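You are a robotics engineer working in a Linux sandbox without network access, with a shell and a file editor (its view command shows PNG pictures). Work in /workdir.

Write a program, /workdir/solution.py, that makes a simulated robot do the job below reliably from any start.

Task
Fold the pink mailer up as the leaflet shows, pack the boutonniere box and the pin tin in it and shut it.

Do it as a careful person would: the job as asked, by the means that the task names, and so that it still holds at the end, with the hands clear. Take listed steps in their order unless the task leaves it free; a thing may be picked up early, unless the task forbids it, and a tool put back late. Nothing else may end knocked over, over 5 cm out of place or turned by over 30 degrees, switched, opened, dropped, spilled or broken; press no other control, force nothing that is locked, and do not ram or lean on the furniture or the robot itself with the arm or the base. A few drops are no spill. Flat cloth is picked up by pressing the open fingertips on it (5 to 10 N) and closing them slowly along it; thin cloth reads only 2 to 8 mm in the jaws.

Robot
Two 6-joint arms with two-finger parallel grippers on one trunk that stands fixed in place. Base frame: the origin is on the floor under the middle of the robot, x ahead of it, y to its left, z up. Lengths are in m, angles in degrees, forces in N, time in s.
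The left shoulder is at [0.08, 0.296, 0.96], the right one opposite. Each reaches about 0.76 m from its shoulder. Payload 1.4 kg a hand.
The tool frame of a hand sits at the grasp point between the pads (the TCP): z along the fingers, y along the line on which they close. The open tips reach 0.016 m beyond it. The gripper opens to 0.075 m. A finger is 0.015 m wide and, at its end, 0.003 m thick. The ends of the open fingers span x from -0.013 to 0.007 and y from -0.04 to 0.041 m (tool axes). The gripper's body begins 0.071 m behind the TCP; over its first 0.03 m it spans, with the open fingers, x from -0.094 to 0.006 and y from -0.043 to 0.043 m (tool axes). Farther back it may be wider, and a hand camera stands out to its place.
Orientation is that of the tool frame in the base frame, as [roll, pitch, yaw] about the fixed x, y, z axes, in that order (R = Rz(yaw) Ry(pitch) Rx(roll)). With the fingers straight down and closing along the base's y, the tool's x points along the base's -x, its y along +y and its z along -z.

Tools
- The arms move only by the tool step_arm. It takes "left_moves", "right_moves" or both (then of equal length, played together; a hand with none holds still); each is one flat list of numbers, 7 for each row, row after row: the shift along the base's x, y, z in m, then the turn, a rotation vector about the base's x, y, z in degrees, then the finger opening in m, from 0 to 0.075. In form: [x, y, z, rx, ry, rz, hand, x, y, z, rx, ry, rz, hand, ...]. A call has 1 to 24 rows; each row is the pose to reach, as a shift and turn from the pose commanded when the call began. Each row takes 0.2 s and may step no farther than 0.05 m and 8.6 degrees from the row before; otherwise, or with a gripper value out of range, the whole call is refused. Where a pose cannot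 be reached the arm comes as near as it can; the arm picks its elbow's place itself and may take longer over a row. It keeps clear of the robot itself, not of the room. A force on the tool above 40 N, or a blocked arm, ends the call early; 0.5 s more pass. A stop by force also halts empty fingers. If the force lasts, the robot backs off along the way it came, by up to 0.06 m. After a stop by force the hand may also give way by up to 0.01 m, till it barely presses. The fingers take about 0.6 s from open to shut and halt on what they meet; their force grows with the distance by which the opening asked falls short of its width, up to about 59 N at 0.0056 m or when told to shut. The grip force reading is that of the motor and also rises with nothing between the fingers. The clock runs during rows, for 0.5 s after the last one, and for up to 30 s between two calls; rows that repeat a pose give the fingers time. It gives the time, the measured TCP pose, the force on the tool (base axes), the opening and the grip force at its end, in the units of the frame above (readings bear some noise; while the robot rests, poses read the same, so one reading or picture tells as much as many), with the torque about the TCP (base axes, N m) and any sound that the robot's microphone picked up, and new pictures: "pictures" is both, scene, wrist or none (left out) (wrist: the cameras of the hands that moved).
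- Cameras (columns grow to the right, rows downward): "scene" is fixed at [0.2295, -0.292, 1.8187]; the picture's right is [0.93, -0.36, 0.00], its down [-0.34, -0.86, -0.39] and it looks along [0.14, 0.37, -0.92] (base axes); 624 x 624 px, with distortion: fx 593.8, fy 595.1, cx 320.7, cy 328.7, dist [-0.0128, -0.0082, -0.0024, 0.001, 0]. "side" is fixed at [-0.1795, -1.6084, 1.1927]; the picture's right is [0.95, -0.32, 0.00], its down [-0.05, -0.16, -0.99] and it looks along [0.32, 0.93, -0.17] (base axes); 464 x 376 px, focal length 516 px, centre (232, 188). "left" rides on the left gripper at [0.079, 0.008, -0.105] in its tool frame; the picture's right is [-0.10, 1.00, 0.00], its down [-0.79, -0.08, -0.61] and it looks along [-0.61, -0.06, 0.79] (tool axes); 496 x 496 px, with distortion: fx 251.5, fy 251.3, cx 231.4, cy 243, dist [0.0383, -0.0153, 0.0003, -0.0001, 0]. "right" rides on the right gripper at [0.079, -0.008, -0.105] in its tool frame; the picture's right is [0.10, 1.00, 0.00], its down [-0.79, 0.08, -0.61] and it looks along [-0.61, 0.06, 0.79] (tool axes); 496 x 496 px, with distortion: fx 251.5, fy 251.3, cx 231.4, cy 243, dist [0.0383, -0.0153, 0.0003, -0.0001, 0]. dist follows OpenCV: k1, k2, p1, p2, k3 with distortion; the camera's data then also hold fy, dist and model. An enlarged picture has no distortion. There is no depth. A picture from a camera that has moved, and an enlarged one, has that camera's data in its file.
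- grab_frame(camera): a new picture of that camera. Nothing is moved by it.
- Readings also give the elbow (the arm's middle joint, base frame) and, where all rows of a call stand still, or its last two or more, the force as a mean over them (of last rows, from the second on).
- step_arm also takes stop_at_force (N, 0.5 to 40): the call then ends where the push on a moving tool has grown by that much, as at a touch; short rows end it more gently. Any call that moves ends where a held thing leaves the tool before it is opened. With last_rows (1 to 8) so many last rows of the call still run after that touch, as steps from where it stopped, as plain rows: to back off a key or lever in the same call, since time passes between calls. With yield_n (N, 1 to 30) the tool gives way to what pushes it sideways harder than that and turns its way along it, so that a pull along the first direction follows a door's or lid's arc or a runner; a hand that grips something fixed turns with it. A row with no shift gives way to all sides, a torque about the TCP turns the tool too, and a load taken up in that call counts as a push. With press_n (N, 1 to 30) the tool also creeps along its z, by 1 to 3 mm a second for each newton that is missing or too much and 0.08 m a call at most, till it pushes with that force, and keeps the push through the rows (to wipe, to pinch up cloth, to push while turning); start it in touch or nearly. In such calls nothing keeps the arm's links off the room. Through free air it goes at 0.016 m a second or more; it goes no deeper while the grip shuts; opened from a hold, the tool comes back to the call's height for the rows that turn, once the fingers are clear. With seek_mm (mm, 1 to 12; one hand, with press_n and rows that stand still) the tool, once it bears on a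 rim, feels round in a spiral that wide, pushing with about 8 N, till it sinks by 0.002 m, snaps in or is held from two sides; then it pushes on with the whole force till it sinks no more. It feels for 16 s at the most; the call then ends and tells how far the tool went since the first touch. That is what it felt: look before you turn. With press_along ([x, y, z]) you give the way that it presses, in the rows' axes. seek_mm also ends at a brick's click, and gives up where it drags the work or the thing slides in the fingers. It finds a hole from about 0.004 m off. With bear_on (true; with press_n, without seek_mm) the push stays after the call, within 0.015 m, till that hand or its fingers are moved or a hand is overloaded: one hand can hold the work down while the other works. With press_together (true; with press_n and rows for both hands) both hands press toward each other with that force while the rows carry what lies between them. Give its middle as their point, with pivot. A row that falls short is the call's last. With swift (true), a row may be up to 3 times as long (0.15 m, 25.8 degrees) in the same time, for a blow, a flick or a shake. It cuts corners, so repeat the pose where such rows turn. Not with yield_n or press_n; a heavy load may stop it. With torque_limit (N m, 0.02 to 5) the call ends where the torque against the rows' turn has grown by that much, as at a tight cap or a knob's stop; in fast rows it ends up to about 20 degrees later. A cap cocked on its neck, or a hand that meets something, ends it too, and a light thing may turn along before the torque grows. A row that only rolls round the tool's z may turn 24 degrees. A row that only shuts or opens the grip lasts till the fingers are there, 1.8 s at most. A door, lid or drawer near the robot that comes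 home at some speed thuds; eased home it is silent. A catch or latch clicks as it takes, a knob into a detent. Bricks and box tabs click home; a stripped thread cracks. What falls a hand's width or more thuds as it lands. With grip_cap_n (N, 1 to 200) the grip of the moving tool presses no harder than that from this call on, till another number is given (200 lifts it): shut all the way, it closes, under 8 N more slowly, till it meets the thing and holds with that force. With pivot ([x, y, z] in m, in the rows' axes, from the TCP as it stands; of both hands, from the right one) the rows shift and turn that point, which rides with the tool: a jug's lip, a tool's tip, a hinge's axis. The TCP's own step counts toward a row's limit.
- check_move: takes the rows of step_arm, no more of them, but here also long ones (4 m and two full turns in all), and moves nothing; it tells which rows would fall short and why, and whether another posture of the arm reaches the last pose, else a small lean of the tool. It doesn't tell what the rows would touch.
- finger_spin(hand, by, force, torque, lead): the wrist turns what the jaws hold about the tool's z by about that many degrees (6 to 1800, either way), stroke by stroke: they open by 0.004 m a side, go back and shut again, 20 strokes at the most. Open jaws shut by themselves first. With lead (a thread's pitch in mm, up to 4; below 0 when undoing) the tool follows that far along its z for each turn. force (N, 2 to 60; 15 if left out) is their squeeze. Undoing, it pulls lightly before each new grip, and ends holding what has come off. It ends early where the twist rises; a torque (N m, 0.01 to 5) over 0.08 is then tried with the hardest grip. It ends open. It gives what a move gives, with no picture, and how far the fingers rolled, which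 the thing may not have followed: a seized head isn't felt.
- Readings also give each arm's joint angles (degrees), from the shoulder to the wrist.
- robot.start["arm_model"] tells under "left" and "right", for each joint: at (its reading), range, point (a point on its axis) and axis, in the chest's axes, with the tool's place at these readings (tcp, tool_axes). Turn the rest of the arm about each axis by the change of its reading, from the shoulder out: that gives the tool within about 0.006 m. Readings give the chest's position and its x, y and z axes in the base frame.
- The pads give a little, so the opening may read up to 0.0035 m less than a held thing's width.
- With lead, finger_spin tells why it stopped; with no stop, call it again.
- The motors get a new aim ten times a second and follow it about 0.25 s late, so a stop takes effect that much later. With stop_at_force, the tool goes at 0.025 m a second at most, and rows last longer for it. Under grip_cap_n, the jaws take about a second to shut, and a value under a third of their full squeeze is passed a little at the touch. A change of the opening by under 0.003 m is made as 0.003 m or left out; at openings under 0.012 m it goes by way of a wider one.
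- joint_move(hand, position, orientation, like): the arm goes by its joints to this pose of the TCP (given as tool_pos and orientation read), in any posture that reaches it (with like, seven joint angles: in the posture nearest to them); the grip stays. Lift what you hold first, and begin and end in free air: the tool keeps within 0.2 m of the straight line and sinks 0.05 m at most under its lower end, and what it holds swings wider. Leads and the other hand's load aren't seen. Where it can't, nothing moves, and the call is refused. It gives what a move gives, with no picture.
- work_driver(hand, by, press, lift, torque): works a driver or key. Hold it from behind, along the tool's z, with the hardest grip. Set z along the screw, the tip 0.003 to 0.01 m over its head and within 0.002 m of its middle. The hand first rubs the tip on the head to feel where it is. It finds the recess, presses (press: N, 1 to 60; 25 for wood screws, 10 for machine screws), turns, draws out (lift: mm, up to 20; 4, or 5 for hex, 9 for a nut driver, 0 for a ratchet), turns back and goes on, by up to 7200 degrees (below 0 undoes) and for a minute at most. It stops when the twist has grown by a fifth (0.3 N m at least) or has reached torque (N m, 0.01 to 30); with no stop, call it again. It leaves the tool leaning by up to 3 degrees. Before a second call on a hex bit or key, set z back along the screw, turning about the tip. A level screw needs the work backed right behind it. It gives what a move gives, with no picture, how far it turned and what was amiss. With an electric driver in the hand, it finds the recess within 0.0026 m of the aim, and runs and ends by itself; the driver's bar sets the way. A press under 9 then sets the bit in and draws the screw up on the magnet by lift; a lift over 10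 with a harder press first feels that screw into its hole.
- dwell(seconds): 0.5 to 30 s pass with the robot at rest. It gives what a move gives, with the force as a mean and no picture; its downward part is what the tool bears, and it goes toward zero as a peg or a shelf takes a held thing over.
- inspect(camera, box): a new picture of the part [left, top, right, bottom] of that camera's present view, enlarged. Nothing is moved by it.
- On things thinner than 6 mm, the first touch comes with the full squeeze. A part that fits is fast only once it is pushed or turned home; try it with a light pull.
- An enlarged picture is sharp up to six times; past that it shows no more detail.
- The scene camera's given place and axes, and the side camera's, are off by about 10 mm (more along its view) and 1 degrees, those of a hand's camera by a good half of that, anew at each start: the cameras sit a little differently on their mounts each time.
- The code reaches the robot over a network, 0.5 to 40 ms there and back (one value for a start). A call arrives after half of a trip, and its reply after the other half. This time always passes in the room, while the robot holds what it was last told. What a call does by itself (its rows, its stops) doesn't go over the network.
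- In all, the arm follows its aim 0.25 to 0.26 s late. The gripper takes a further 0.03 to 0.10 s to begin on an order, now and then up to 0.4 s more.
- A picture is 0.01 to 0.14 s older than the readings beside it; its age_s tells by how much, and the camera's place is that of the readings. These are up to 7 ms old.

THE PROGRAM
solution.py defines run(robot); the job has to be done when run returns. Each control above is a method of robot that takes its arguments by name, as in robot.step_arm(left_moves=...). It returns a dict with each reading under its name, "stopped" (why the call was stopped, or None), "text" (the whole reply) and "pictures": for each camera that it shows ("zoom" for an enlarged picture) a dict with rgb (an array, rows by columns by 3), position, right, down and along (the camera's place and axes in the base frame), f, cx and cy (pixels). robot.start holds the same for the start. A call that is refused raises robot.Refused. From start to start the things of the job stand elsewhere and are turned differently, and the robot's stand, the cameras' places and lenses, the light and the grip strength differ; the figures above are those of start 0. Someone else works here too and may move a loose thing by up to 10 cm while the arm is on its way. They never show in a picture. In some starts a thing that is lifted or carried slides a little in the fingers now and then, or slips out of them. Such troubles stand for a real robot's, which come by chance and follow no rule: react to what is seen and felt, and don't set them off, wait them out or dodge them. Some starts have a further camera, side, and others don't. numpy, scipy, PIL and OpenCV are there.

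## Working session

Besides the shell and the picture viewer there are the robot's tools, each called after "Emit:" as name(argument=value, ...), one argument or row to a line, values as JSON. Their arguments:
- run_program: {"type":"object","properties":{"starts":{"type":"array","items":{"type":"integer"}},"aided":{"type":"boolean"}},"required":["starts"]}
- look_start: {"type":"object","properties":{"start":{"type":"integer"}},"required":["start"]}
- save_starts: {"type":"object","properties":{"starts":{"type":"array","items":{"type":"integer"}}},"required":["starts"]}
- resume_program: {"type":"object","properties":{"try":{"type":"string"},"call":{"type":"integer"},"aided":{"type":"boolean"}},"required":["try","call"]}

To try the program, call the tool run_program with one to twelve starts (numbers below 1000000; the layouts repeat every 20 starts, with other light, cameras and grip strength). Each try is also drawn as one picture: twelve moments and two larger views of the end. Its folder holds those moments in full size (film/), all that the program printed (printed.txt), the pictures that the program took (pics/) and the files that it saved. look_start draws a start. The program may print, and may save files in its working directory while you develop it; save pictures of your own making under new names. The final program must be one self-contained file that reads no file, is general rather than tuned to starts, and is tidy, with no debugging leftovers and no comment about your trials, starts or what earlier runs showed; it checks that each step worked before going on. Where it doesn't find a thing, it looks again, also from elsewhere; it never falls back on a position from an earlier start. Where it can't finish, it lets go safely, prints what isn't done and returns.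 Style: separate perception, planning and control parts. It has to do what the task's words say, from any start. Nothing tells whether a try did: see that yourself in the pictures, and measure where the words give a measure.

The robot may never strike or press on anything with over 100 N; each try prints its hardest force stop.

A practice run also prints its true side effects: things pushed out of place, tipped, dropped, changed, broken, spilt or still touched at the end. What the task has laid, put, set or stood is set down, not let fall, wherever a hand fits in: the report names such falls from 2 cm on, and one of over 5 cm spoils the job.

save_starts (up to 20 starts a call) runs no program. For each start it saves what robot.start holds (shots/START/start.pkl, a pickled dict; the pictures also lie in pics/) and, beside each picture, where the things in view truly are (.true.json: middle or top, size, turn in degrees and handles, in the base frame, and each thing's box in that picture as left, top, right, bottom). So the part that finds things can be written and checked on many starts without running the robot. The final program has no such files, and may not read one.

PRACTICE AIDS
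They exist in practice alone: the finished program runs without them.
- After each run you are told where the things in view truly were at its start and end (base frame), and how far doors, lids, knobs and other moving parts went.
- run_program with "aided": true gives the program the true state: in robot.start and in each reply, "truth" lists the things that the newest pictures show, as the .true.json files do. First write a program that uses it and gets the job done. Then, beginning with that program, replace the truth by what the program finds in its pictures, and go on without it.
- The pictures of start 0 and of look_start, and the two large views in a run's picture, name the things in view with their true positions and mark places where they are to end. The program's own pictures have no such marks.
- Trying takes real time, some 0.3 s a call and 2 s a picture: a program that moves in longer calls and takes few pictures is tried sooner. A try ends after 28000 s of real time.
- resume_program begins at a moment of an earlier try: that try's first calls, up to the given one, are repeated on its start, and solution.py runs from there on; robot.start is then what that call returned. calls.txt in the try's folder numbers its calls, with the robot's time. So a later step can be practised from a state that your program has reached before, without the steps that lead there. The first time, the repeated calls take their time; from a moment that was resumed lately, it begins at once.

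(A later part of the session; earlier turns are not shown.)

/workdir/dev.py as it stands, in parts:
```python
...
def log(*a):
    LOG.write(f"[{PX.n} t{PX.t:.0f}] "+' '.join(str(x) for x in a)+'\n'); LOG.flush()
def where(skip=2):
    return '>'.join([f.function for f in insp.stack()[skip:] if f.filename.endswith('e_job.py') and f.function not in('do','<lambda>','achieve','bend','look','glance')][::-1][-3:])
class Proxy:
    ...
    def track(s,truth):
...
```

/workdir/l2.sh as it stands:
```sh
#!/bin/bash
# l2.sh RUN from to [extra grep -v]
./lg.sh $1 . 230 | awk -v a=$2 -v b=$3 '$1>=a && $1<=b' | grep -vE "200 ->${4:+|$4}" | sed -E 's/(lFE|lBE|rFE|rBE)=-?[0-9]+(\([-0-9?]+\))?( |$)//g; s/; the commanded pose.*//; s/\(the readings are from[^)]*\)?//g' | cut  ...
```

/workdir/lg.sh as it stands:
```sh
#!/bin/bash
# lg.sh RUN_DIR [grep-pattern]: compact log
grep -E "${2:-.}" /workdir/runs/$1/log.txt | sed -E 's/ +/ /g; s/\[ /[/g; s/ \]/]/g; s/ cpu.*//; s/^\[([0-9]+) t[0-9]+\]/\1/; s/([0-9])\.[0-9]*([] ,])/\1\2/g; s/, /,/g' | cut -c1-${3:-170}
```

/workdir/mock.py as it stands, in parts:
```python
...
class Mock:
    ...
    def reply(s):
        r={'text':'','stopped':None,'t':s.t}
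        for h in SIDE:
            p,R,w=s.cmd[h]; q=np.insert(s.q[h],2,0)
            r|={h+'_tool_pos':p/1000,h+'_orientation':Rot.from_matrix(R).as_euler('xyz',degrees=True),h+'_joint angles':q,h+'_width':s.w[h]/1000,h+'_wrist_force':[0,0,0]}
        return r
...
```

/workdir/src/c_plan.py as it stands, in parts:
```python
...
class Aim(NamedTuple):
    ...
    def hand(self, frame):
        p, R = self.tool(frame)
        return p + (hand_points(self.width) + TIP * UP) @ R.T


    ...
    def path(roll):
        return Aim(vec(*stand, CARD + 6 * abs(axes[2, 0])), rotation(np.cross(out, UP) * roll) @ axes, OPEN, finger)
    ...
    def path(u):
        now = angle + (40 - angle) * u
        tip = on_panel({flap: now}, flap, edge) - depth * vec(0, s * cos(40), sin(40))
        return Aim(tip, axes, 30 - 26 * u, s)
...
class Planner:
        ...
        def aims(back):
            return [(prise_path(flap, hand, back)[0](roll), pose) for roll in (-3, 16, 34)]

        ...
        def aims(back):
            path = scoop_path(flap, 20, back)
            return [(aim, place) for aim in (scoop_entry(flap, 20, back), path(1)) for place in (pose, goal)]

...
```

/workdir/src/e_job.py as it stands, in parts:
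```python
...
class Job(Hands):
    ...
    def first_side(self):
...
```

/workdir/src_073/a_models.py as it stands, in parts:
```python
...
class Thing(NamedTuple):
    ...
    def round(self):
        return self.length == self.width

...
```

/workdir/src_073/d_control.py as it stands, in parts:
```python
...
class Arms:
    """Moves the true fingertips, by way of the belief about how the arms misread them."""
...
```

```bash
cd /workdir; for s in 27 28 37 38 21 25; do echo "#### $s"; ./lg.sh 073_start$s . 230 | awk '/===== 7/{p=1} /===== 9/{p=0} p' | grep -E "square_walls s|roll|click|=====" | grep -vE "200 ->|touch|approach" | sed -E 's/; the commanded pose.*//' | cut -c1-190; done
```

```text
#### 27
462 ===== 7 fold in the other ears and roll the first side wall
535 look first_side>square_walls sr [88,75] [440 34 -3] d[3 2 -0] F=77 B=93 lFE=93 lBE=96(94) lI=20 lW=32(25!) rFE=94 rBE=93 rI=20(18?)
544 look first_side>square_walls sr [93,79] [440 33 -3] d[3 2 0] F=87 B=93 lFE=93 lBE=96(94) lI=20 lW=26 rFE=94 rBE=93 rI=18
605 follow first_side>side_wall>roll r aim [-12 -71 20] tip [-12 -69 20] lead [-5 -9 -4] F [-1,-2,4]
606 NOTE stopped in row 2 (right hand): the held thing left the tool
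610 jaws side_wall>roll>latch r 2 9 -> 9 
616 NOTE heard: click,click side_wall>roll>latch
622 look first_side>side_wall>check_roll sr [91,64] [443 33 -3] d[3 2 0] F=88 B=88 lFE=93 lBE=96(94) lI=20 lW=25 rFE=93(90) rBE=90 rO=90 rT=80(45?!) rI=99
626 ===== 8 roll the second side wall
733 follow second_side>side_wall>roll l aim [-12 71 20] tip [-12 68 20] lead [-3 10 -4] F [-2,1,4]
734 NOTE stopped in row 2 (left hand): the held thing left the tool
738 jaws side_wall>roll>latch l 2 9 -> 11 
740 jaws side_wall>roll>latch l 2 35 -> 9 
743 jaws side_wall>roll>latch l 2 9 -> 10 
747 NOTE heard: click,click side_wall>roll>latch
755 look second_side>side_wall>check_roll sl [92,74] [427 31 0] d[4 1 0] F=89 B=89 lFE=90 lBE=90(94?) lO=90 lT=80(43?!) lI=107(99!) lW=-6 rFE=90 rBE=90 rO=91 rT=80 rI=99
#### 28
479 ===== 7 fold in the other ears and roll the first side wall
550 look first_side>square_walls sr [96,79] [433 -3 -0] d[-2 6 0] F=76 B=93 lFE=92 lBE=95 lI=18(20) lW=28 rFE=93 rBE=94 rI=20
559 look first_side>square_walls sr [94,71] [433 -3 -0] d[-2 6 0] F=87 B=93 lFE=92 lBE=95 lI=18(20) lW=27 rFE=93 rBE=94 rI=21
625 follow first_side>side_wall>roll r aim [-12 -71 20] tip [-12 -66 20] lead [-4 -10 -4] F [-2,-1,4]
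628 jaws side_wall>roll>latch r 2 9 -> 18 
630 jaws side_wall>roll>latch r 2 35 -> 13 
633 jaws side_wall>roll>latch r 2 9 -> 13 
643 jaws side_wall>roll>latch r 2 9 -> 9 
647 NOTE heard: click,click side_wall>roll>latch
655 look first_side>side_wall>check_roll sr [77,54] [434 -3 -1] d[-2 6 0] F=88 B=92(88) L=-7(0!) K=5(-1?) lFE=92 lBE=95 lI=18 lW=27 rFE=91(90) rBE=112(90!) rO=90 rT=80(45?!) rI=109(99!) rW=-
659 ===== 8 roll the second side wall
752 follow second_side>side_wall>roll l aim [-12 71 20] tip [-12 70 20] lead [-4 9 -4] F [-1,-0,1]
755 jaws side_wall>roll>latch l 2 9 -> 18 
759 jaws side_wall>roll>latch l 2 35 -> 10 
763 jaws side_wall>roll>latch l 2 9 -> 9 
767 NOTE heard: click,click side_wall>roll>latch
775 look second_side>side_wall>check_roll sl [93,67] [435 -3 -0] d[-2 6 0] F=88 B=89 lFE=90 lBE=89(94?) lO=90 lT=80 lI=101(99) lW=-8 rFE=90 rBE=90 rO=90 rT=80 rI=99
#### 37
483 ===== 7 fold in the other ears and roll the first side wall
554 look first_side>square_walls sr [86,76] [437 -5 -2] d[-6 8 1] F=76 B=93 lFE=92 lBE=95 lI=20 lW=27 rFE=93 rBE=93 rI=22
563 look first_side>square_walls sr [89,75] [437 -6 -2] d[-6 8 1] F=86 B=93 lFE=92 lBE=95 lI=19 lW=27 rFE=93 rBE=93 rI=20
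624 follow first_side>side_wall>roll r aim [-12 -71 20] tip [-12 -71 20] lead [-4 -7 -3] F [0,0,2]
625 NOTE stopped in row 2 (right hand): the held thing left the tool
629 jaws side_wall>roll>latch r 2 9 -> 10 
639 jaws side_wall>roll>latch r 2 9 -> 12 
641 jaws side_wall>roll>latch r 2 35 -> 9 
644 jaws side_wall>roll>latch r 2 9 -> 10 
649 NOTE heard: click,click side_wall>roll>latch
656 look first_side>side_wall>check_roll sr [85,63] [438 -7 -3] d[-6 8 1] F=88 B=89 lFE=92 lBE=95 lI=19(21?) lW=27 rFE=93(90) rBE=90 rO=90 rT=80(43?!) rI=107(99!)
660 ===== 8 roll the second side wall
755 follow second_side>side_wall>roll l aim [-12 71 20] tip [-12 69 20] lead [-4 9 -3] F [-2,1,5]
758 jaws side_wall>roll>latch l 2 9 -> 20 
760 jaws side_wall>roll>latch l 2 35 -> 9 
763 jaws side_wall>roll>latch l 2 9 -> 10 
773 jaws side_wall>roll>latch l 2 9 -> 9 
783 jaws side_wall>roll>latch l 2 9 -> 9 
788 NOTE heard: click,click side_wall>roll>latch
795 look second_side>side_wall>check_roll sl [84,63] [438 -3 -1] d[-6 8 1] F=88 B=89 lFE=89 lBE=89 lO=90 lT=80(41?!) lI=99 lW=-8(26?!) rFE=90 rBE=90 rO=90 rT=80 rI=99
#### 38
487 ===== 7 fold in the other ears and roll the first side wall
559 look first_side>square_walls sr [88,81] [438 -10 -4] d[-6 -12 -1] F=74 B=93 lFE=91 lBE=93 lI=19 lW=28 rFE=92 rBE=93 rI=22(20?)
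568 look first_side>square_walls sr [88,82] [439 -10 -4] d[-6 -12 -1] F=86 B=93 lFE=91 lBE=93 lI=18 lW=27 rFE=92 rBE=94 rI=19
653 follow first_side>side_wall>roll r aim [-12 -71 20] tip [-12 -69 20] lead [-4 -9 -5] F [-0,-0,2]
656 jaws side_wall>roll>latch r 2 9 -> 17 
658 jaws side_wall>roll>latch r 2 35 -> 12 
661 jaws side_wall>roll>latch r 2 9 -> 12 
671 jaws side_wall>roll>latch r 2 9 -> 9 
681 jaws side_wall>roll>latch r 2 9 -> 9 
691 jaws side_wall>roll>latch r 2 9 -> 9 
696 NOTE heard: click,click side_wall>roll>latch
703 look first_side>side_wall>check_roll sr [90,62] [438 -14 -6] d[-5 -12 -1] F=88 B=88 lFE=91 lBE=93 lI=18(20?) lW=28 rFE=89 rBE=89 rO=90 rT=80(43?!) rI=107(99!)
707 ===== 8 roll the second side wall
819 follow second_side>side_wall>roll l aim [-12 71 20] tip [-12 65 20] lead [-3 11 -3] F [-3,2,4]
822 jaws side_wall>roll>latch l 2 9 -> 19 
827 jaws side_wall>roll>latch l 2 35 -> 10 
830 jaws side_wall>roll>latch l 2 9 -> 10 
834 NOTE heard: click,click side_wall>roll>latch
842 look second_side>side_wall>check_roll sl [97,63] [427 -11 0] d[-5 -11 -1] F=89 B=89 lFE=89 lBE=89(92?) lO=90 lT=80(45?!) lI=99 lW=-5 rFE=90 rBE=90 rO=90 rT=80 rI=99
#### 21
468 ===== 7 fold in the other ears and roll the first side wall
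542 look first_side>square_walls sr [90,72] [433 -6 -2] d[-2 3 0] F=79 B=93 lFE=90 lBE=94 lI=18 lW=28(22) rFE=91 rBE=94 rI=24(20?)
551 look first_side>square_walls sr [90,81] [433 -6 -2] d[-2 3 0] F=88 B=93 lFE=90 lBE=94 lI=18(20) lW=26(22) rFE=92 rBE=94 rI=20
617 follow first_side>side_wall>roll r aim [-12 -71 20] tip [-12 -66 20] lead [-1 -11 -4] F [-1,-1,2]
620 jaws side_wall>roll>latch r 2 9 -> 19 
625 jaws side_wall>roll>latch r 2 35 -> 10 
628 jaws side_wall>roll>latch r 2 9 -> 10 
638 jaws side_wall>roll>latch r 2 9 -> 9 
642 NOTE heard: click,click side_wall>roll>latch
650 look first_side>side_wall>check_roll sr [95,61] [434 -5 -2] d[-2 3 0] F=88 B=89 lFE=90 lBE=94 lI=17(20?) lW=23 rFE=91 rBE=95(90) rO=90 rT=80(45?!) rI=109(99!)
654 ===== 8 roll the second side wall
748 follow second_side>side_wall>roll l aim [-12 71 20] tip [-12 66 20] lead [-3 10 -3] F [-2,2,4]
749 NOTE stopped in row 2 (left hand): the held thing left the tool
753 jaws side_wall>roll>latch l 2 9 -> 11 
755 jaws side_wall>roll>latch l 2 35 -> 9 
759 jaws side_wall>roll>latch l 2 9 -> 9 
764 NOTE heard: click,click side_wall>roll>latch
771 look second_side>side_wall>check_roll sl [87,70] [437 -2 -1] d[-2 3 0] F=88 B=89 lFE=89 lBE=89 lO=90 lT=80(46?!) lI=95(99) lW=-8(22?!) rFE=90 rBE=90 rO=90 rT=80 rI=99
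#### 25
504 ===== 7 fold in the other ears and roll the first side wall
576 look first_side>square_walls sl [95,87] [434 -10 2] d[7 9 0] F=77 B=93 L=3 lFE=92 lBE=94 lI=17 rFE=93(91) rBE=93(92) rI=20 rW=30(25)
585 look first_side>square_walls sl [99,80] [434 -9 2] d[7 10 1] F=87 B=93 L=3 K=3(-1?) lFE=92 lBE=94 lI=18 rFE=93(91) rBE=93(92) rI=20 rW=28(25)
671 follow first_side>side_wall>roll l aim [-12 71 20] tip [-11 68 20] lead [-5 9 -4] F [-2,1,3]
674 jaws side_wall>roll>latch l 2 9 -> 20 
678 jaws side_wall>roll>latch l 2 35 -> 9 
681 jaws side_wall>roll>latch l 2 9 -> 9 
685 NOTE heard: click,click side_wall>roll>latch
693 look first_side>side_wall>check_roll sl [93,66] [438 -19 4] d[7 10 0] F=88 B=90 lFE=89 lBE=90 lO=90 lT=80(50?!) lI=99 rFE=93(91) rBE=94(91) rI=20 rW=26
697 ===== 8 roll the second side wall
790 follow second_side>side_wall>roll r aim [-12 -71 20] tip [-12 -67 21] lead [-3 -10 -4] F [-2,-1,5]
791 NOTE stopped in row 2 (right hand): the held thing left the tool
795 jaws side_wall>roll>latch r 2 9 -> 11 
797 jaws side_wall>roll>latch r 2 35 -> 9 
800 jaws side_wall>roll>latch r 2 9 -> 10 
804 NOTE heard: click,click side_wall>roll>latch
812 look second_side>side_wall>check_roll sr [79,55] [439 -20 3] d[8 11 0] F=88 B=89 lFE=90 lBE=90 lO=90 lT=80 lI=99 rFE=90 rBE=89 rO=94(90) rT=79(44?!) rI=108(99!) rW=-5
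```

```bash
cd /workdir; sed -n 1,110p src/a_models.py
```

```text
"""Fold the pink mailer, pack the boutonniere box and the pin tin in it, and shut it.

Parts: models (card, hand, arm), perception (one filter over cameras, arms and hinges),
planning (room, grasps, fingertip paths), control (arm motion) and the job's steps.
Lengths are in mm and angles in degrees; metres appear only where the robot is called.
"""
import re
from contextlib import contextmanager, suppress
from copy import copy
from typing import NamedTuple

import cv2
import numpy as np

# ======================================================================================
# Models
# ======================================================================================

TABLE = 730.0
LEFT, RIGHT = "left", "right"
SIDE = {LEFT: 1, RIGHT: -1}
OTHER = {LEFT: RIGHT, RIGHT: LEFT}
UP = np.array([0.0, 0.0, 1.0])
DOWN = np.diag([-1.0, 1.0, -1.0])
TIP = 16.0
OPEN = 75.0


def vec(*values):
    return np.array(values, float)


def norm(v, axis=None):
    return np.linalg.norm(v, axis=axis)


def rotation(v):
    return cv2.Rodrigues(np.radians(np.asarray(v, float)))[0]


def rotvec(R):
    return np.degrees(cv2.Rodrigues(R)[0].ravel())


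def rx(a):
    return rotation([a, 0, 0])


def ry(a):
    return rotation([0, a, 0])


def rz(a):
    return rotation([0, 0, a])


def wrap(a, period=360.0):
    return (a + period / 2) % period - period / 2


def blend(table, u):
    """The row of a table at the fractional index u."""
    return [np.interp(u, range(len(table)), column) for column in zip(*table)]


def jaws_across(hand, back=0, out=0):
    """Jaws close along Y; the hand leans back toward the robot and out to its own side."""
    return rx(-out * SIDE[hand]) @ ry(-back) @ DOWN


def jaws_along(hand, out=0, back=0):
    """Jaws close along X with the camera outboard; the hand leans out and back."""
    return ry(-back) @ rx(-out * SIDE[hand]) @ rz(-90 * SIDE[hand]) @ DOWN


# The card, in the mailer's frame: origin under the middle of the base, X toward the lid.
# F front wall, B back wall, L lid, K tuck; with l or r before them: FE and BE ears,
# O outer wall, T wall top, I inner wall, W wing. Each: parent, hinge point, way out, outline.
CARD = 3.0


def _panels():
    def whole(half):
        return half + [(x, -y) for x, y in half[::-1]]

    panels = {
        "base": (None, (0, 0), (1, 0), whole([(56.4, 88.3), (-56.4, 88.3)])),
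        "F": ("base", (-56.4, 0), (-1, 0), whole([(-56.4, 85), (-121, 85)])),
        "B": ("base", (56.4, 0), (1, 0), whole([(56.4, 85), (121.9, 85)])),
        "L": ("B", (121.9, 0), (1, 0), whole([(121.9, 77.3), (231.8, 77.3)])),
        "K": ("L", (231.8, 0), (1, 0),
              whole([(231.8, 72.4), (270, 72.4), (280, 69.7), (287.3, 62.4), (290, 52.4)])),
    }
    ear = [(59.2, 85), (119.2, 85), (117.3, 112), (103, 137), (63.3, 137), (59.2, 133)]
    flaps = [
        ("FE", "F", 85, [(-x, y) for x, y in ear]),
        ("BE", "B", 85, ear),
        ("O", "base", 88.3, [(57.7, 88.3), (57.7, 153.3), (-57.7, 153.3), (-57.7, 88.3)]),
        ("T", "O", 153.3, [(53.6, 153.3), (53.6, 160.3), (-53.6, 160.3), (-53.6, 153.3)]),
        ("I", "T", 160.3, [(53.6, 160.3), (50.6, 222.2), (-50.6, 222.2), (-53.6, 160.3)]),
        ("W", "L", 77.3, [(224.5, 77.3), (204.5, 132.8), (170.5, 132.8), (146.5, 115.8),
                          (136.7, 105.3), (129.6, 94.7), (125.8, 84.3), (124.5, 77.3)]),
    ]
    for hand, s in SIDE.items():
        for name, parent, y, outline in flaps:
            parent = parent if parent in panels else hand[0] + parent
            panels[hand[0] + name] = (parent, (0, y * s), (0, s), [(a, b * s) for a, b in outline])
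    return panels
```

```bash
cd /workdir; for s in 22; do echo "#### $s"; ./lg.sh 073_start$s . 230 | awk '/===== 7/{p=1} p' | grep -vE "200 ->" | sed -E 's/; the commanded pose.*//' | cut -c1-200; done; ./l2.sh 073_start32 514 534; cat t_v.py
```

```text
#### 22
472 ===== 7 fold in the other ears and roll the first side wall
475 look first_side>holding>approach r [88] [435 -11 3] d[-0 2 0] F=77 B=78 lFE=-26 lBE=-27 lI=29 rFE=93 rBE=94 rI=24(20) rW=25
484 touch first_side>holding r [-7 -42 6] tip [-7 -41 6] F [-4,-3,8]
489 look ear>act>approach l [90] [436 -11 3] d[-0 1 0] F=77 B=78 lFE=-26 lBE=-27 lI=29(28) rFE=93 rBE=94 rI=24(20?) rW=25
504 follow first_side>ear>act l aim [-36 47 25] tip [-36 47 25] lead [-5 -1 0] F [0,0,0]
510 look first_side>ear sl [89,80] [436 -12 3] d[-0 1 0] F=76 B=78 lFE=92 lBE=-28 lI=29 rFE=93 rBE=94 rI=20 rW=26
513 look ear>act>approach l [73] [437 -12 3] d[0 1 0] F=76 B=78 lFE=92 lBE=-28 lI=29(23) rFE=93 rBE=94 rI=20 rW=26
528 follow first_side>ear>act l aim [38 46 25] tip [37 46 24] lead [3 0 3] F [-1,0,2]
534 look first_side>ear sl [91,81] [437 -11 3] d[-0 1 0] F=76 B=78 lFE=92 lBE=94 lI=27(23?) rFE=93 rBE=95(93) rI=19 rW=26
544 look first_side>square_walls sl [86,88] [437 -11 3] d[-0 1 0] F=76 B=93 lFE=92 lBE=93 lI=22 rFE=93 rBE=95(93) rI=19 rW=25
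547 look square_walls>push_front>approach l [83] [437 -12 3] d[-0 0 0] F=76 B=93 lFE=92 lBE=93 lI=22 rFE=93 rBE=95(93) rI=19 rW=25
553 look first_side>square_walls sl [86,84] [437 -11 3] d[-0 1 0] F=86 B=93 lFE=92 lBE=93 lI=22 rFE=93 rBE=95(93) rI=19 rW=25
556 look square_walls>push_front>approach l [67] [437 -12 3] d[-1 0 0] F=86 B=93 lFE=92 lBE=93 lI=22 rFE=93 rBE=95(93) rI=19 rW=25
562 look first_side>square_walls sl [86,84] [437 -11 3] d[-0 1 0] F=86 B=93 lFE=92 lBE=93 lI=22 rFE=93 rBE=95(93) rI=20 rW=25
565 look square_walls>push_front>approach l [73] [437 -11 3] d[-0 1 0] F=86 B=93 lFE=92 lBE=93 lI=22 rFE=93 rBE=95(93) rI=20 rW=25
571 look first_side>square_walls sl [86,86] [437 -11 3] d[-0 1 0] F=86 B=93 lFE=92 lBE=93 lI=22 rFE=93 rBE=95(93) rI=20 rW=26
574 look side_wall>stand_up>approach l [82] [438 -11 3] d[-0 1 0] F=86 B=93 lFE=92 lBE=93 lI=22 rFE=93 rBE=95(93) rI=20 rW=26
584 follow first_side>side_wall>stand_up l aim [-12 60 112] tip [-11 60 113] lead [-0 -0 0] F [1,-0,0]
589 look first_side>side_wall sl [86,80] [437 -11 3] d[-0 1 0] F=86 B=93 lFE=92 lBE=93 lO=3 lI=31(29) rFE=93 rBE=95(93) rI=19 rW=26
592 look side_wall>stand_up>approach l [80] [437 -11 3] d[-0 0 0] F=86 B=93 lFE=92 lBE=93 lO=3 lI=29 rFE=93 rBE=95(93) rI=20 rW=26
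602 follow first_side>side_wall>stand_up l aim [-12 54 107] tip [-10 54 109] lead [1 -0 0] F [-0,0,1]
607 look first_side>side_wall sl [86,79] [438 -11 3] d[-0 1 0] F=86 B=93 lFE=92 lBE=93 lO=10 lI=30 rFE=93 rBE=95(93) rI=20 rW=26
610 look side_wall>stand_up>approach l [84] [438 -11 3] d[-0 0 0] F=86 B=93 lFE=92 lBE=94 lO=10 lI=30 rFE=93 rBE=95(93) rI=20 rW=26
622 follow first_side>side_wall>stand_up l aim [-12 55 108] tip [-11 55 110] lead [0 0 -1] F [0,0,1]
627 look first_side>side_wall sl [86,80] [438 -11 3] d[-0 1 0] F=86 B=93 lFE=92 lBE=93 lO=12 lI=30 rFE=93 rBE=95(93) rI=20 rW=26
627 UNFINISHED a side wall does not stand up
514 look first_side>square_walls sr [99,78] [431 -2 -1] d[-5 -2 -0] F=87 B=93 lI=19 lW=24 rI=19
517 look side_wall>stand_up>approach r [81] [431 -2 -1] d[-4 -2 -0] F=88 B=93 lI=19 lW=24 rI=19
527 follow first_side>side_wall>stand_up r aim [-12 -62 114] tip [-16 -55 123] lead [0 1 -0] F [-0,-1,2]
533 look first_side>side_wall sr [9,30] [40,53] [55,48] [76,78] [80,80] [437 23 0] d[-3 -3 -0] F=87 B=89(78!) L=-17(-0!) K=5(-1?) lI=18(20?) lW=24 rO=38(0?!) rI=23(21)
import sys; sys.path.insert(0,'/workdir')
from dv import *
ims=[]
for a in sys.argv[2:]:
    r,n=a.split(':'); d,job,b,V=replay(r,int(n)); ims+=[v.rgb.astype(np.uint8) for v in V]
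grid(ims,min(len(ims),int(sys.argv[1])),1300//min(len(ims),int(sys.argv[1])) if len(ims)>2 else 520)
```

```bash
cd /workdir; for s in 20 21 22 25 27 28 32 37 38 39; do echo "#### $s"; ./lg.sh 073_start$s 'stand_up [lr] aim|crease [lr] aim|side_wall s[lr]|check_crease' 300 | sed -E 's/(lFE|lBE|rFE|rBE|K)=-?[0-9]+(\([-0-9?!]+\))?( |$)//g; s/(first|second)_side>side_wall>?//; s/ d\[[^]]*\]//' | awk '!/check_crease/ || (n++%2==1)' | cut -c1-150; done
```

```text
#### 20
586 follow stand_up r aim [-12 -61 113] tip [-12 -61 116] lead [1 -0 -2] F [0,-1,1]
591 look  sr [94,87] [431 -2 -1] F=87 B=91 lI=18(21?) lW=27 rO=40 rI=29(27)
608 follow crease r aim [-12 -67 58] tip [-11 -65 59] lead [-9 -9 -10] F [0,-0,2]
616 look check_crease sr [95,83] [432 -2 -1] F=87 B=91 lI=18(21?) lW=26 rO=39 rT=41(37) rI=29(33)
#### 21
566 follow stand_up r aim [-12 -62 113] tip [-12 -60 116] lead [-1 -0 -0] F [0,-1,1]
571 look  sr [93,87] [435 -4 -1] F=88 B=88 lI=17(20?) lW=23 rO=42 rI=28
589 follow crease r aim [-12 -67 58] tip [-10 -66 58] lead [-7 -8 -10] F [-1,-0,4]
597 look check_crease sr [93,84] [435 -4 -1] F=88 B=88 lI=16(20?) lW=23 rO=40 rT=49(45) rI=22(27)
698 follow stand_up l aim [-12 62 114] tip [-12 61 114] lead [-0 -1 1] F [1,1,-0]
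703 look  sl [97,95] [435 -5 -2] F=88 B=89 L=-3 lO=44 lI=28 lW=-9(22?!) rO=90 rT=80 rI=99
720 follow crease l aim [-12 67 58] tip [-11 66 59] lead [-7 7 -9] F [1,-0,3]
728 look check_crease sl [97,86] [436 -4 -2] F=88 B=89 lO=42(39) lT=40(46) lI=29(26) lW=-9(22?!) rO=90 rT=80 rI=99
#### 22
584 follow stand_up l aim [-12 60 112] tip [-11 60 113] lead [-0 -0 0] F [1,-0,0]
589 look  sl [86,80] [437 -11 3] F=86 B=93 lO=3 lI=31(29) rI=19 rW=26
602 follow stand_up l aim [-12 54 107] tip [-10 54 109] lead [1 -0 0] F [-0,0,1]
607 look  sl [86,79] [438 -11 3] F=86 B=93 lO=10 lI=30 rI=20 rW=26
622 follow stand_up l aim [-12 55 108] tip [-11 55 110] lead [0 0 -1] F [0,0,1]
627 look  sl [86,80] [438 -11 3] F=86 B=93 lO=12 lI=30 rI=20 rW=26
#### 25
610 look  sl [52,39] [92,76] [92,63] [95,85] [95,85] [437 -22 4] F=86 B=90 L=2 lO=29(0?!) lI=22 rI=20 rW=26
623 follow stand_up l aim [-12 60 112] tip [-11 60 113] lead [1 -0 0] F [2,0,0]
628 look  sl [96,92] [437 -21 4] F=87 B=90 L=2 lO=48 lI=23(21) rI=20(21?) rW=26
645 follow crease l aim [-12 67 59] tip [-11 66 60] lead [-8 7 -10] F [0,-1,2]
653 look check_crease sl [95,74] [437 -20 4] F=87 B=90 L=2 lO=44(41) lT=39(50!) lI=29(22!) rI=20(21?) rW=26
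740 follow stand_up r aim [-12 -61 113] tip [-12 -60 113] lead [1 0 0] F [1,-0,0]
745 look  sr [94,92] [438 -18 4] F=88 B=90 lO=90 lT=80 lI=99 rO=42 rI=29(27) rW=-7(25?!)
762 follow crease r aim [-12 -67 58] tip [-10 -65 59] lead [-6 -7 -7] F [-0,1,4]
770 look check_crease sr [94,85] [438 -18 4] F=88 B=89 lO=90 lT=80 lI=99 rO=40 rT=47(44) rI=24(28) rW=-7
#### 27
557 follow stand_up r aim [-12 -63 114] tip [-12 -62 118] lead [0 -1 0] F [-0,-0,2]
562 look  sr [96,83] [441 34 -2] F=87 B=89 lI=20 lW=25 rO=42 rI=28(25)
579 follow crease r aim [-12 -67 58] tip [-11 -65 58] lead [-8 -9 -10] F [-1,0,3]
587 look check_crease sr [87,78] [442 34 -2] F=87 B=88 lI=19(21?) lW=25 rO=42(39) rT=41(45) rI=27
685 follow stand_up l aim [-12 61 113] tip [-12 60 114] lead [1 1 1] F [-1,0,1]
690 look  sl [94,93] [425 29 -0] F=89 B=89 L=-3 lO=42 lI=29(28) lW=-7 rO=91 rT=80 rI=99
705 follow crease l aim [-12 67 58] tip [-10 65 59] lead [-6 8 -10] F [-0,-1,3]
713 look check_crease sl [93,87] [425 29 -0] F=89 B=89 lO=39 lT=46(43) lI=26(28) lW=-7 rO=90 rT=80 rI=99
#### 28
574 follow stand_up r aim [-12 -61 113] tip [-12 -60 116] lead [-0 0 -1] F [-0,-0,1]
580 look  sr [64,70] [73,87] [17,11] [15,10] [77,91] [435 -2 0] F=87 B=91(85!) L=-10(2?!) lI=19 lW=25(27) rO=43 rI=28(26) rW=-4(0?)
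598 follow crease r aim [-12 -67 58] tip [-11 -66 58] lead [-6 -9 -9] F [-0,-1,3]
606 look check_crease sr [78,86] [435 -2 0] F=87 B=91(85) L=-9(2?!) lI=18 lW=27 rO=39 rT=47(45) rI=24(26) rW=-3(-1)
705 follow stand_up l aim [-12 62 113] tip [-12 61 114] lead [2 -0 0] F [-0,1,0]
710 look  sl [99,91] [435 -4 -1] F=88 B=89 L=-3(-2) lO=44 lI=28(26) lW=-9(27?!) rO=90 rT=80 rI=99
725 follow crease l aim [-12 67 58] tip [-10 66 59] lead [-8 8 -10] F [-2,1,5]
733 look check_crease sl [96,79] [435 -4 -1] F=88 B=89 L=-3 lO=42(39) lT=42(46) lI=27 lW=-9 rO=90 rT=80 rI=99
#### 32
527 follow stand_up r aim [-12 -62 114] tip [-16 -55 123] lead [0 1 -0] F [-0,-1,2]
533 look  sr [9,30] [40,53] [55,48] [76,78] [80,80] [437 23 0] F=87 B=89(78!) L=-17(-0!) lI=18(20?) lW=24 rO=38(0?!) rI=23(21)
550 follow crease r aim [-12 -66 60] tip [-9 -63 61] lead [-8 -11 -13] F [-1,-0,6]
558 look check_crease sr [78,75] [436 22 0] F=86 B=88(79!) L=-16(-0?!) lI=19 lW=22 rO=41 rT=46(38!) rI=21(29!) rW=0(5)
#### 37
578 follow stand_up r aim [-12 -61 113] tip [-12 -59 116] lead [-0 -0 -3] F [-0,-1,2]
583 look  sr [91,91] [438 -5 -2] F=86 B=88 lI=19(21?) lW=27 rO=42 rI=28(26)
598 follow crease r aim [-12 -67 58] tip [-11 -66 58] lead [-8 -8 -8] F [-0,0,4]
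606 look check_crease sr [89,86] [438 -5 -2] F=86 B=88 lI=19(21?) lW=27 rO=39 rT=47(43) rI=23(26)
706 follow stand_up l aim [-12 61 113] tip [-12 61 114] lead [-0 -0 -1] F [1,0,0]
711 look  sl [98,94] [438 -6 -3] F=88 B=89 L=-3 lO=43 lI=28 lW=-9(26?!) rO=90 rT=80 rI=99
729 follow crease l aim [-12 67 58] tip [-10 64 60] lead [-6 9 -8] F [0,-1,3]
737 look check_crease sl [93,90] [439 -6 -3] F=88 B=89 lO=39 lT=48(41!) lI=21(28!) lW=-9(26?!) rO=90 rT=80 rI=99
#### 38
583 follow stand_up r aim [-12 -62 114] tip [-11 -62 114] lead [2 -0 0] F [-0,-0,-0]
588 look  sr [89,87] [439 -10 -4] F=86 B=93 lI=18(20?) lW=28 rO=13 rI=25
602 follow stand_up r aim [-12 -58 110] tip [-11 -56 111] lead [-1 -2 0] F [-0,-1,1]
608 look  sr [61,67] [91,84] [10,9] [9,20] [88,84] [440 -10 -3] F=86 B=89(86) L=-3(1?) lI=18 lW=26 rO=41 rI=28
625 follow crease r aim [-12 -67 58] tip [-11 -66 59] lead [-9 -9 -9] F [-1,-0,2]
633 look check_crease sr [94,87] [440 -10 -3] F=86 B=87 lI=17(20?) lW=27 rO=39 rT=48(43) rI=22(27)
769 follow stand_up l aim [-12 62 114] tip [-12 62 115] lead [0 0 -1] F [-0,0,1]
774 look  sl [99,90] [427 -12 -0] F=89 B=89 lO=43 lI=28(26) lW=-6(27?!) rO=90 rT=80 rI=99
792 follow crease l aim [-12 67 58] tip [-11 66 60] lead [-6 7 -10] F [-0,0,4]
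800 look check_crease sl [94,88] [428 -12 -0] F=89 B=89 lO=40 lT=50(45) lI=21(26) lW=-6 rO=90 rT=80 rI=99
#### 39
584 follow stand_up r aim [-12 -61 113] tip [-12 -61 114] lead [-1 -0 -0] F [2,-0,0]
590 look  sr [48,63] [80,67] [42,42] [81,67] [79,65] [422 -13 -0] F=87 B=64(79!) L=22(2?!) lI=20(22?) lW=26 rO=28 rI=31 rW=10(14)
606 follow stand_up r aim [-12 -54 107] tip [-12 -55 107] lead [1 0 2] F [1,-0,-0]
611 look  sr [86,80] [423 -12 -0] F=88 B=66(79!) L=20(2?!) lI=20(22?) lW=25 rO=49 rI=32 rW=9(14)
628 follow crease r aim [-12 -68 57] tip [-11 -66 58] lead [-9 -8 -11] F [-0,2,3]
637 look check_crease sr [76,74] [423 -13 -0] F=87 B=69(79!) L=17(2?!) lI=19(22?) lW=28(26?) rO=40 rT=34(20!) rI=37(52!) rW=9(14)
655 follow crease r aim [-12 -69 56] tip [-10 -64 61] lead [-7 -13 -15] F [-1,1,7]
664 look check_crease sr [85,78] [423 -13 -0] F=87 B=73(80!) L=12(2?!) lI=18(22?) lW=27 rO=40 rT=35(20!) rI=42(56!) rW=8(14!)
```

```bash
cd /workdir; cat > solution.py <<'E'
import sys
sys.path.insert(0,'/workdir')
import dev
from dev import *
def run(robot):
    def extra(job):
        mv0=Arms.move
        def move(s,hand,aims,frame=None,**k):
            mv0(s,hand,aims,frame,**k)
            if 'stand_up' in where():
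                seen=set()
                for c in ('scene',hand):
                    r=dev.PX.r.grab_frame(camera=c); dev.PX.track(r['truth']); seen|=set(dev.PX.T)
                    if c==hand: cv2.imwrite(f'w{dev.PX.n}.png',r['pictures'][c]['rgb'][...,::-1])
                log('T',hand[0],aims[-1].tip.round(),s.tip(hand).round(),'F',np.round(s.reply[hand+'_wrist_force']),(dev.PX.pose-s.belief.pose).round(),' '.join(f"{k}={dev.PX.A[k]:.0f}" for k in ('B','lO','lT','lI') if k in seen))
        Arms.move=move
        b0=job.bend
        def bend(what,*a,**k):
            if 'stand up' in what:
                a[1](); raise SystemExit
            return b0(what,*a,**k)
        job.bend=bend
        try: job.first_side()
        except SystemExit: pass
    dev.run(robot,extra=extra)
E
cat dv.py | head -40; sed -n 110,190p src/a_models.py
```

```text
"""dev helpers"""
import sys,pickle,time,glob,json; sys.path.insert(0,'/workdir/src'); sys.path.insert(0,'/workdir')
from b_percept import *
from PIL import Image
np.set_printoptions(suppress=True,linewidth=170,precision=2)
def overlay(b,v,S=1.5):
    uv,n,band,J,sc=b._model(v,b.x); im=cv2.resize(v.rgb.astype(np.uint8),None,fx=S,fy=S,interpolation=cv2.INTER_CUBIC)
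    if len(uv):
        off,ok=find_steps(v,uv,n,band,2.5+.6*sc); good=ok&(np.abs(off)<2.5*np.hypot(.35,.3*sc)); rob=sample(v.robot,uv+n*(band[:,None]+4))>.5
        for p,g,r in zip(uv,good,rob): cv2.circle(im,tuple(int(round(a)) for a in (p+.5)*S-.5),1,(0,255,0) if g else (0,128,255) if r else (255,255,0),-1)
    return im
def grid(ims,cols,size,f='/workdir/v/a.png'):
    ims=[cv2.resize(i,(size,size),interpolation=cv2.INTER_AREA) for i in ims]; ims+=[ims[0]*0]*(-len(ims)%cols)
    Image.fromarray(np.vstack([np.hstack(ims[i:i+cols]) for i in range(0,len(ims),cols)])).save(f)
def replay(run,n,step=None):
    import dev
    d=pickle.load(open(f'/workdir/runs/{run}/looks/{n:04d}.pkl','rb')); job=dev.load(sorted(glob.glob(f'/workdir/runs/{run}/ck*.z'))[-1])[0]; b=job.belief
    b.x,b.P,b.seen_at,job.eyes.fixed=d['pre']; V=[]
    for k,c,r in d['shots']:
        r=dev.unpack(r); V.append(View(c,r['pictures'].get('zoom') or r['pictures'][c],d['reply']))
    return d,job,b,V
def truth_belief(b,d):
    t=b.clone(); t.x[:3]=d['pose']
    for k,a in d['A'].items(): t.x[3+HINGES.index(k)]=a
    return t
def relook(run,n,doubts=None):
    """run Eyes.look again on the stored pictures"""
    import dev,time
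    d,job,b,V=replay(run,n); e=job.eyes; e.belief=b
    e.close=lambda c,p,r:next(v for v in V if (v.hand or 'scene')==c); e.whole=lambda c,r:[v for v in V if (v.hand or 'scene')==c][-1]
    t=time.process_time(); e.look(d['reply'],d['cameras'],d['shift'],d['doubts'] if doubts is None else doubts); t=time.process_time()-t
    dev.PX=type('P',(),dict(A=d['A'],T=d['seen'],pose=d['pose'])); print(n,[round(b.clone().see(v),2) for v in V],dev.report(b),f'{t:.1f}s'); return d,job,b,V

PANELS = _panels()
NAMES = list(PANELS)
HINGES = NAMES[1:]
PIVOT = {k: vec(*p[1], CARD / 2) for k, p in PANELS.items()}
AXIS = {k: np.cross([*p[2], 0], UP) for k, p in PANELS.items()}


def lineage(name):
    return [] if name == "base" else lineage(PANELS[name][0]) + [name]


def panel_frame(angles, name):
    """Rotation and shift that take a panel from the flat blank to its folded place."""
    R, t = np.eye(3), np.zeros(3)
    for k in lineage(name):
        fold = rotation(AXIS[k] * angles.get(k, 0))
        R, t = R @ fold, t + R @ (PIVOT[k] - fold @ PIVOT[k])
    return R, t


def on_panel(angles, name, point):
    R, t = panel_frame(angles, name)
    return np.asarray(point, float) @ R.T + t


def outside(angles, name):
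    """The normal of the face that lies on the table in the blank."""
    return -panel_frame(angles, name)[0][:, 2]


def face_points(name, spacing=12.0):
    """A grid of points that lies well inside a panel of the flat blank."""
    corners = np.array(PANELS[name][3], np.float32)
    low, high = corners.min(0) + 4, corners.max(0) - 3
    grid = np.mgrid[low[0]:high[0]:spacing, low[1]:high[1]:spacing].reshape(2, -1).T
    inside = [(*p, CARD / 2) for p in grid if cv2.pointPolygonTest(corners, tuple(p), True) > 3]
    return np.array(inside, float).reshape(-1, 3)


def to_world(pose, points):
    """Points given in the frame of something that lies on the table at x, y and a heading."""
    return np.asarray(points, float) @ rz(pose[2]).T + [pose[0], pose[1], TABLE]


def to_local(pose, points):
    return (np.asarray(points, float) - [pose[0], pose[1], TABLE]) @ rz(pose[2])


def corner_points(name):
    return np.array([(*corner, CARD / 2) for corner in PANELS[name][3]], float)


CARD_POINTS = {name: np.vstack([face_points(name), corner_points(name)]) for name in NAMES}


def card_points(pose, angles):
    return to_world(pose, np.vstack([on_panel(angles, name, CARD_POINTS[name]) for name in NAMES]))


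class Thing(NamedTuple):
    """Something to pack: its size, how high above its foot it is held, and where it goes."""
    name: str
    length: float
    width: float
    height: float
    hold: float
    packer: str
    berth: tuple

    @property
    def round(self):
        return self.length == self.width

    def rim(self, grow=0.0):
        """Points round its foot, with their outward normals."""
        if self.round:
            out = np.array([rz(a)[:, 0] for a in range(0, 360, 12)])
            return out * (self.width / 2 + grow), out
        a, b = self.length / 2 + grow, self.width / 2 + grow
        rows = [(u * a, s * b, 0, 0, s, 0) for s in (1, -1) for u in np.linspace(-0.92, 0.92, 14)]
```

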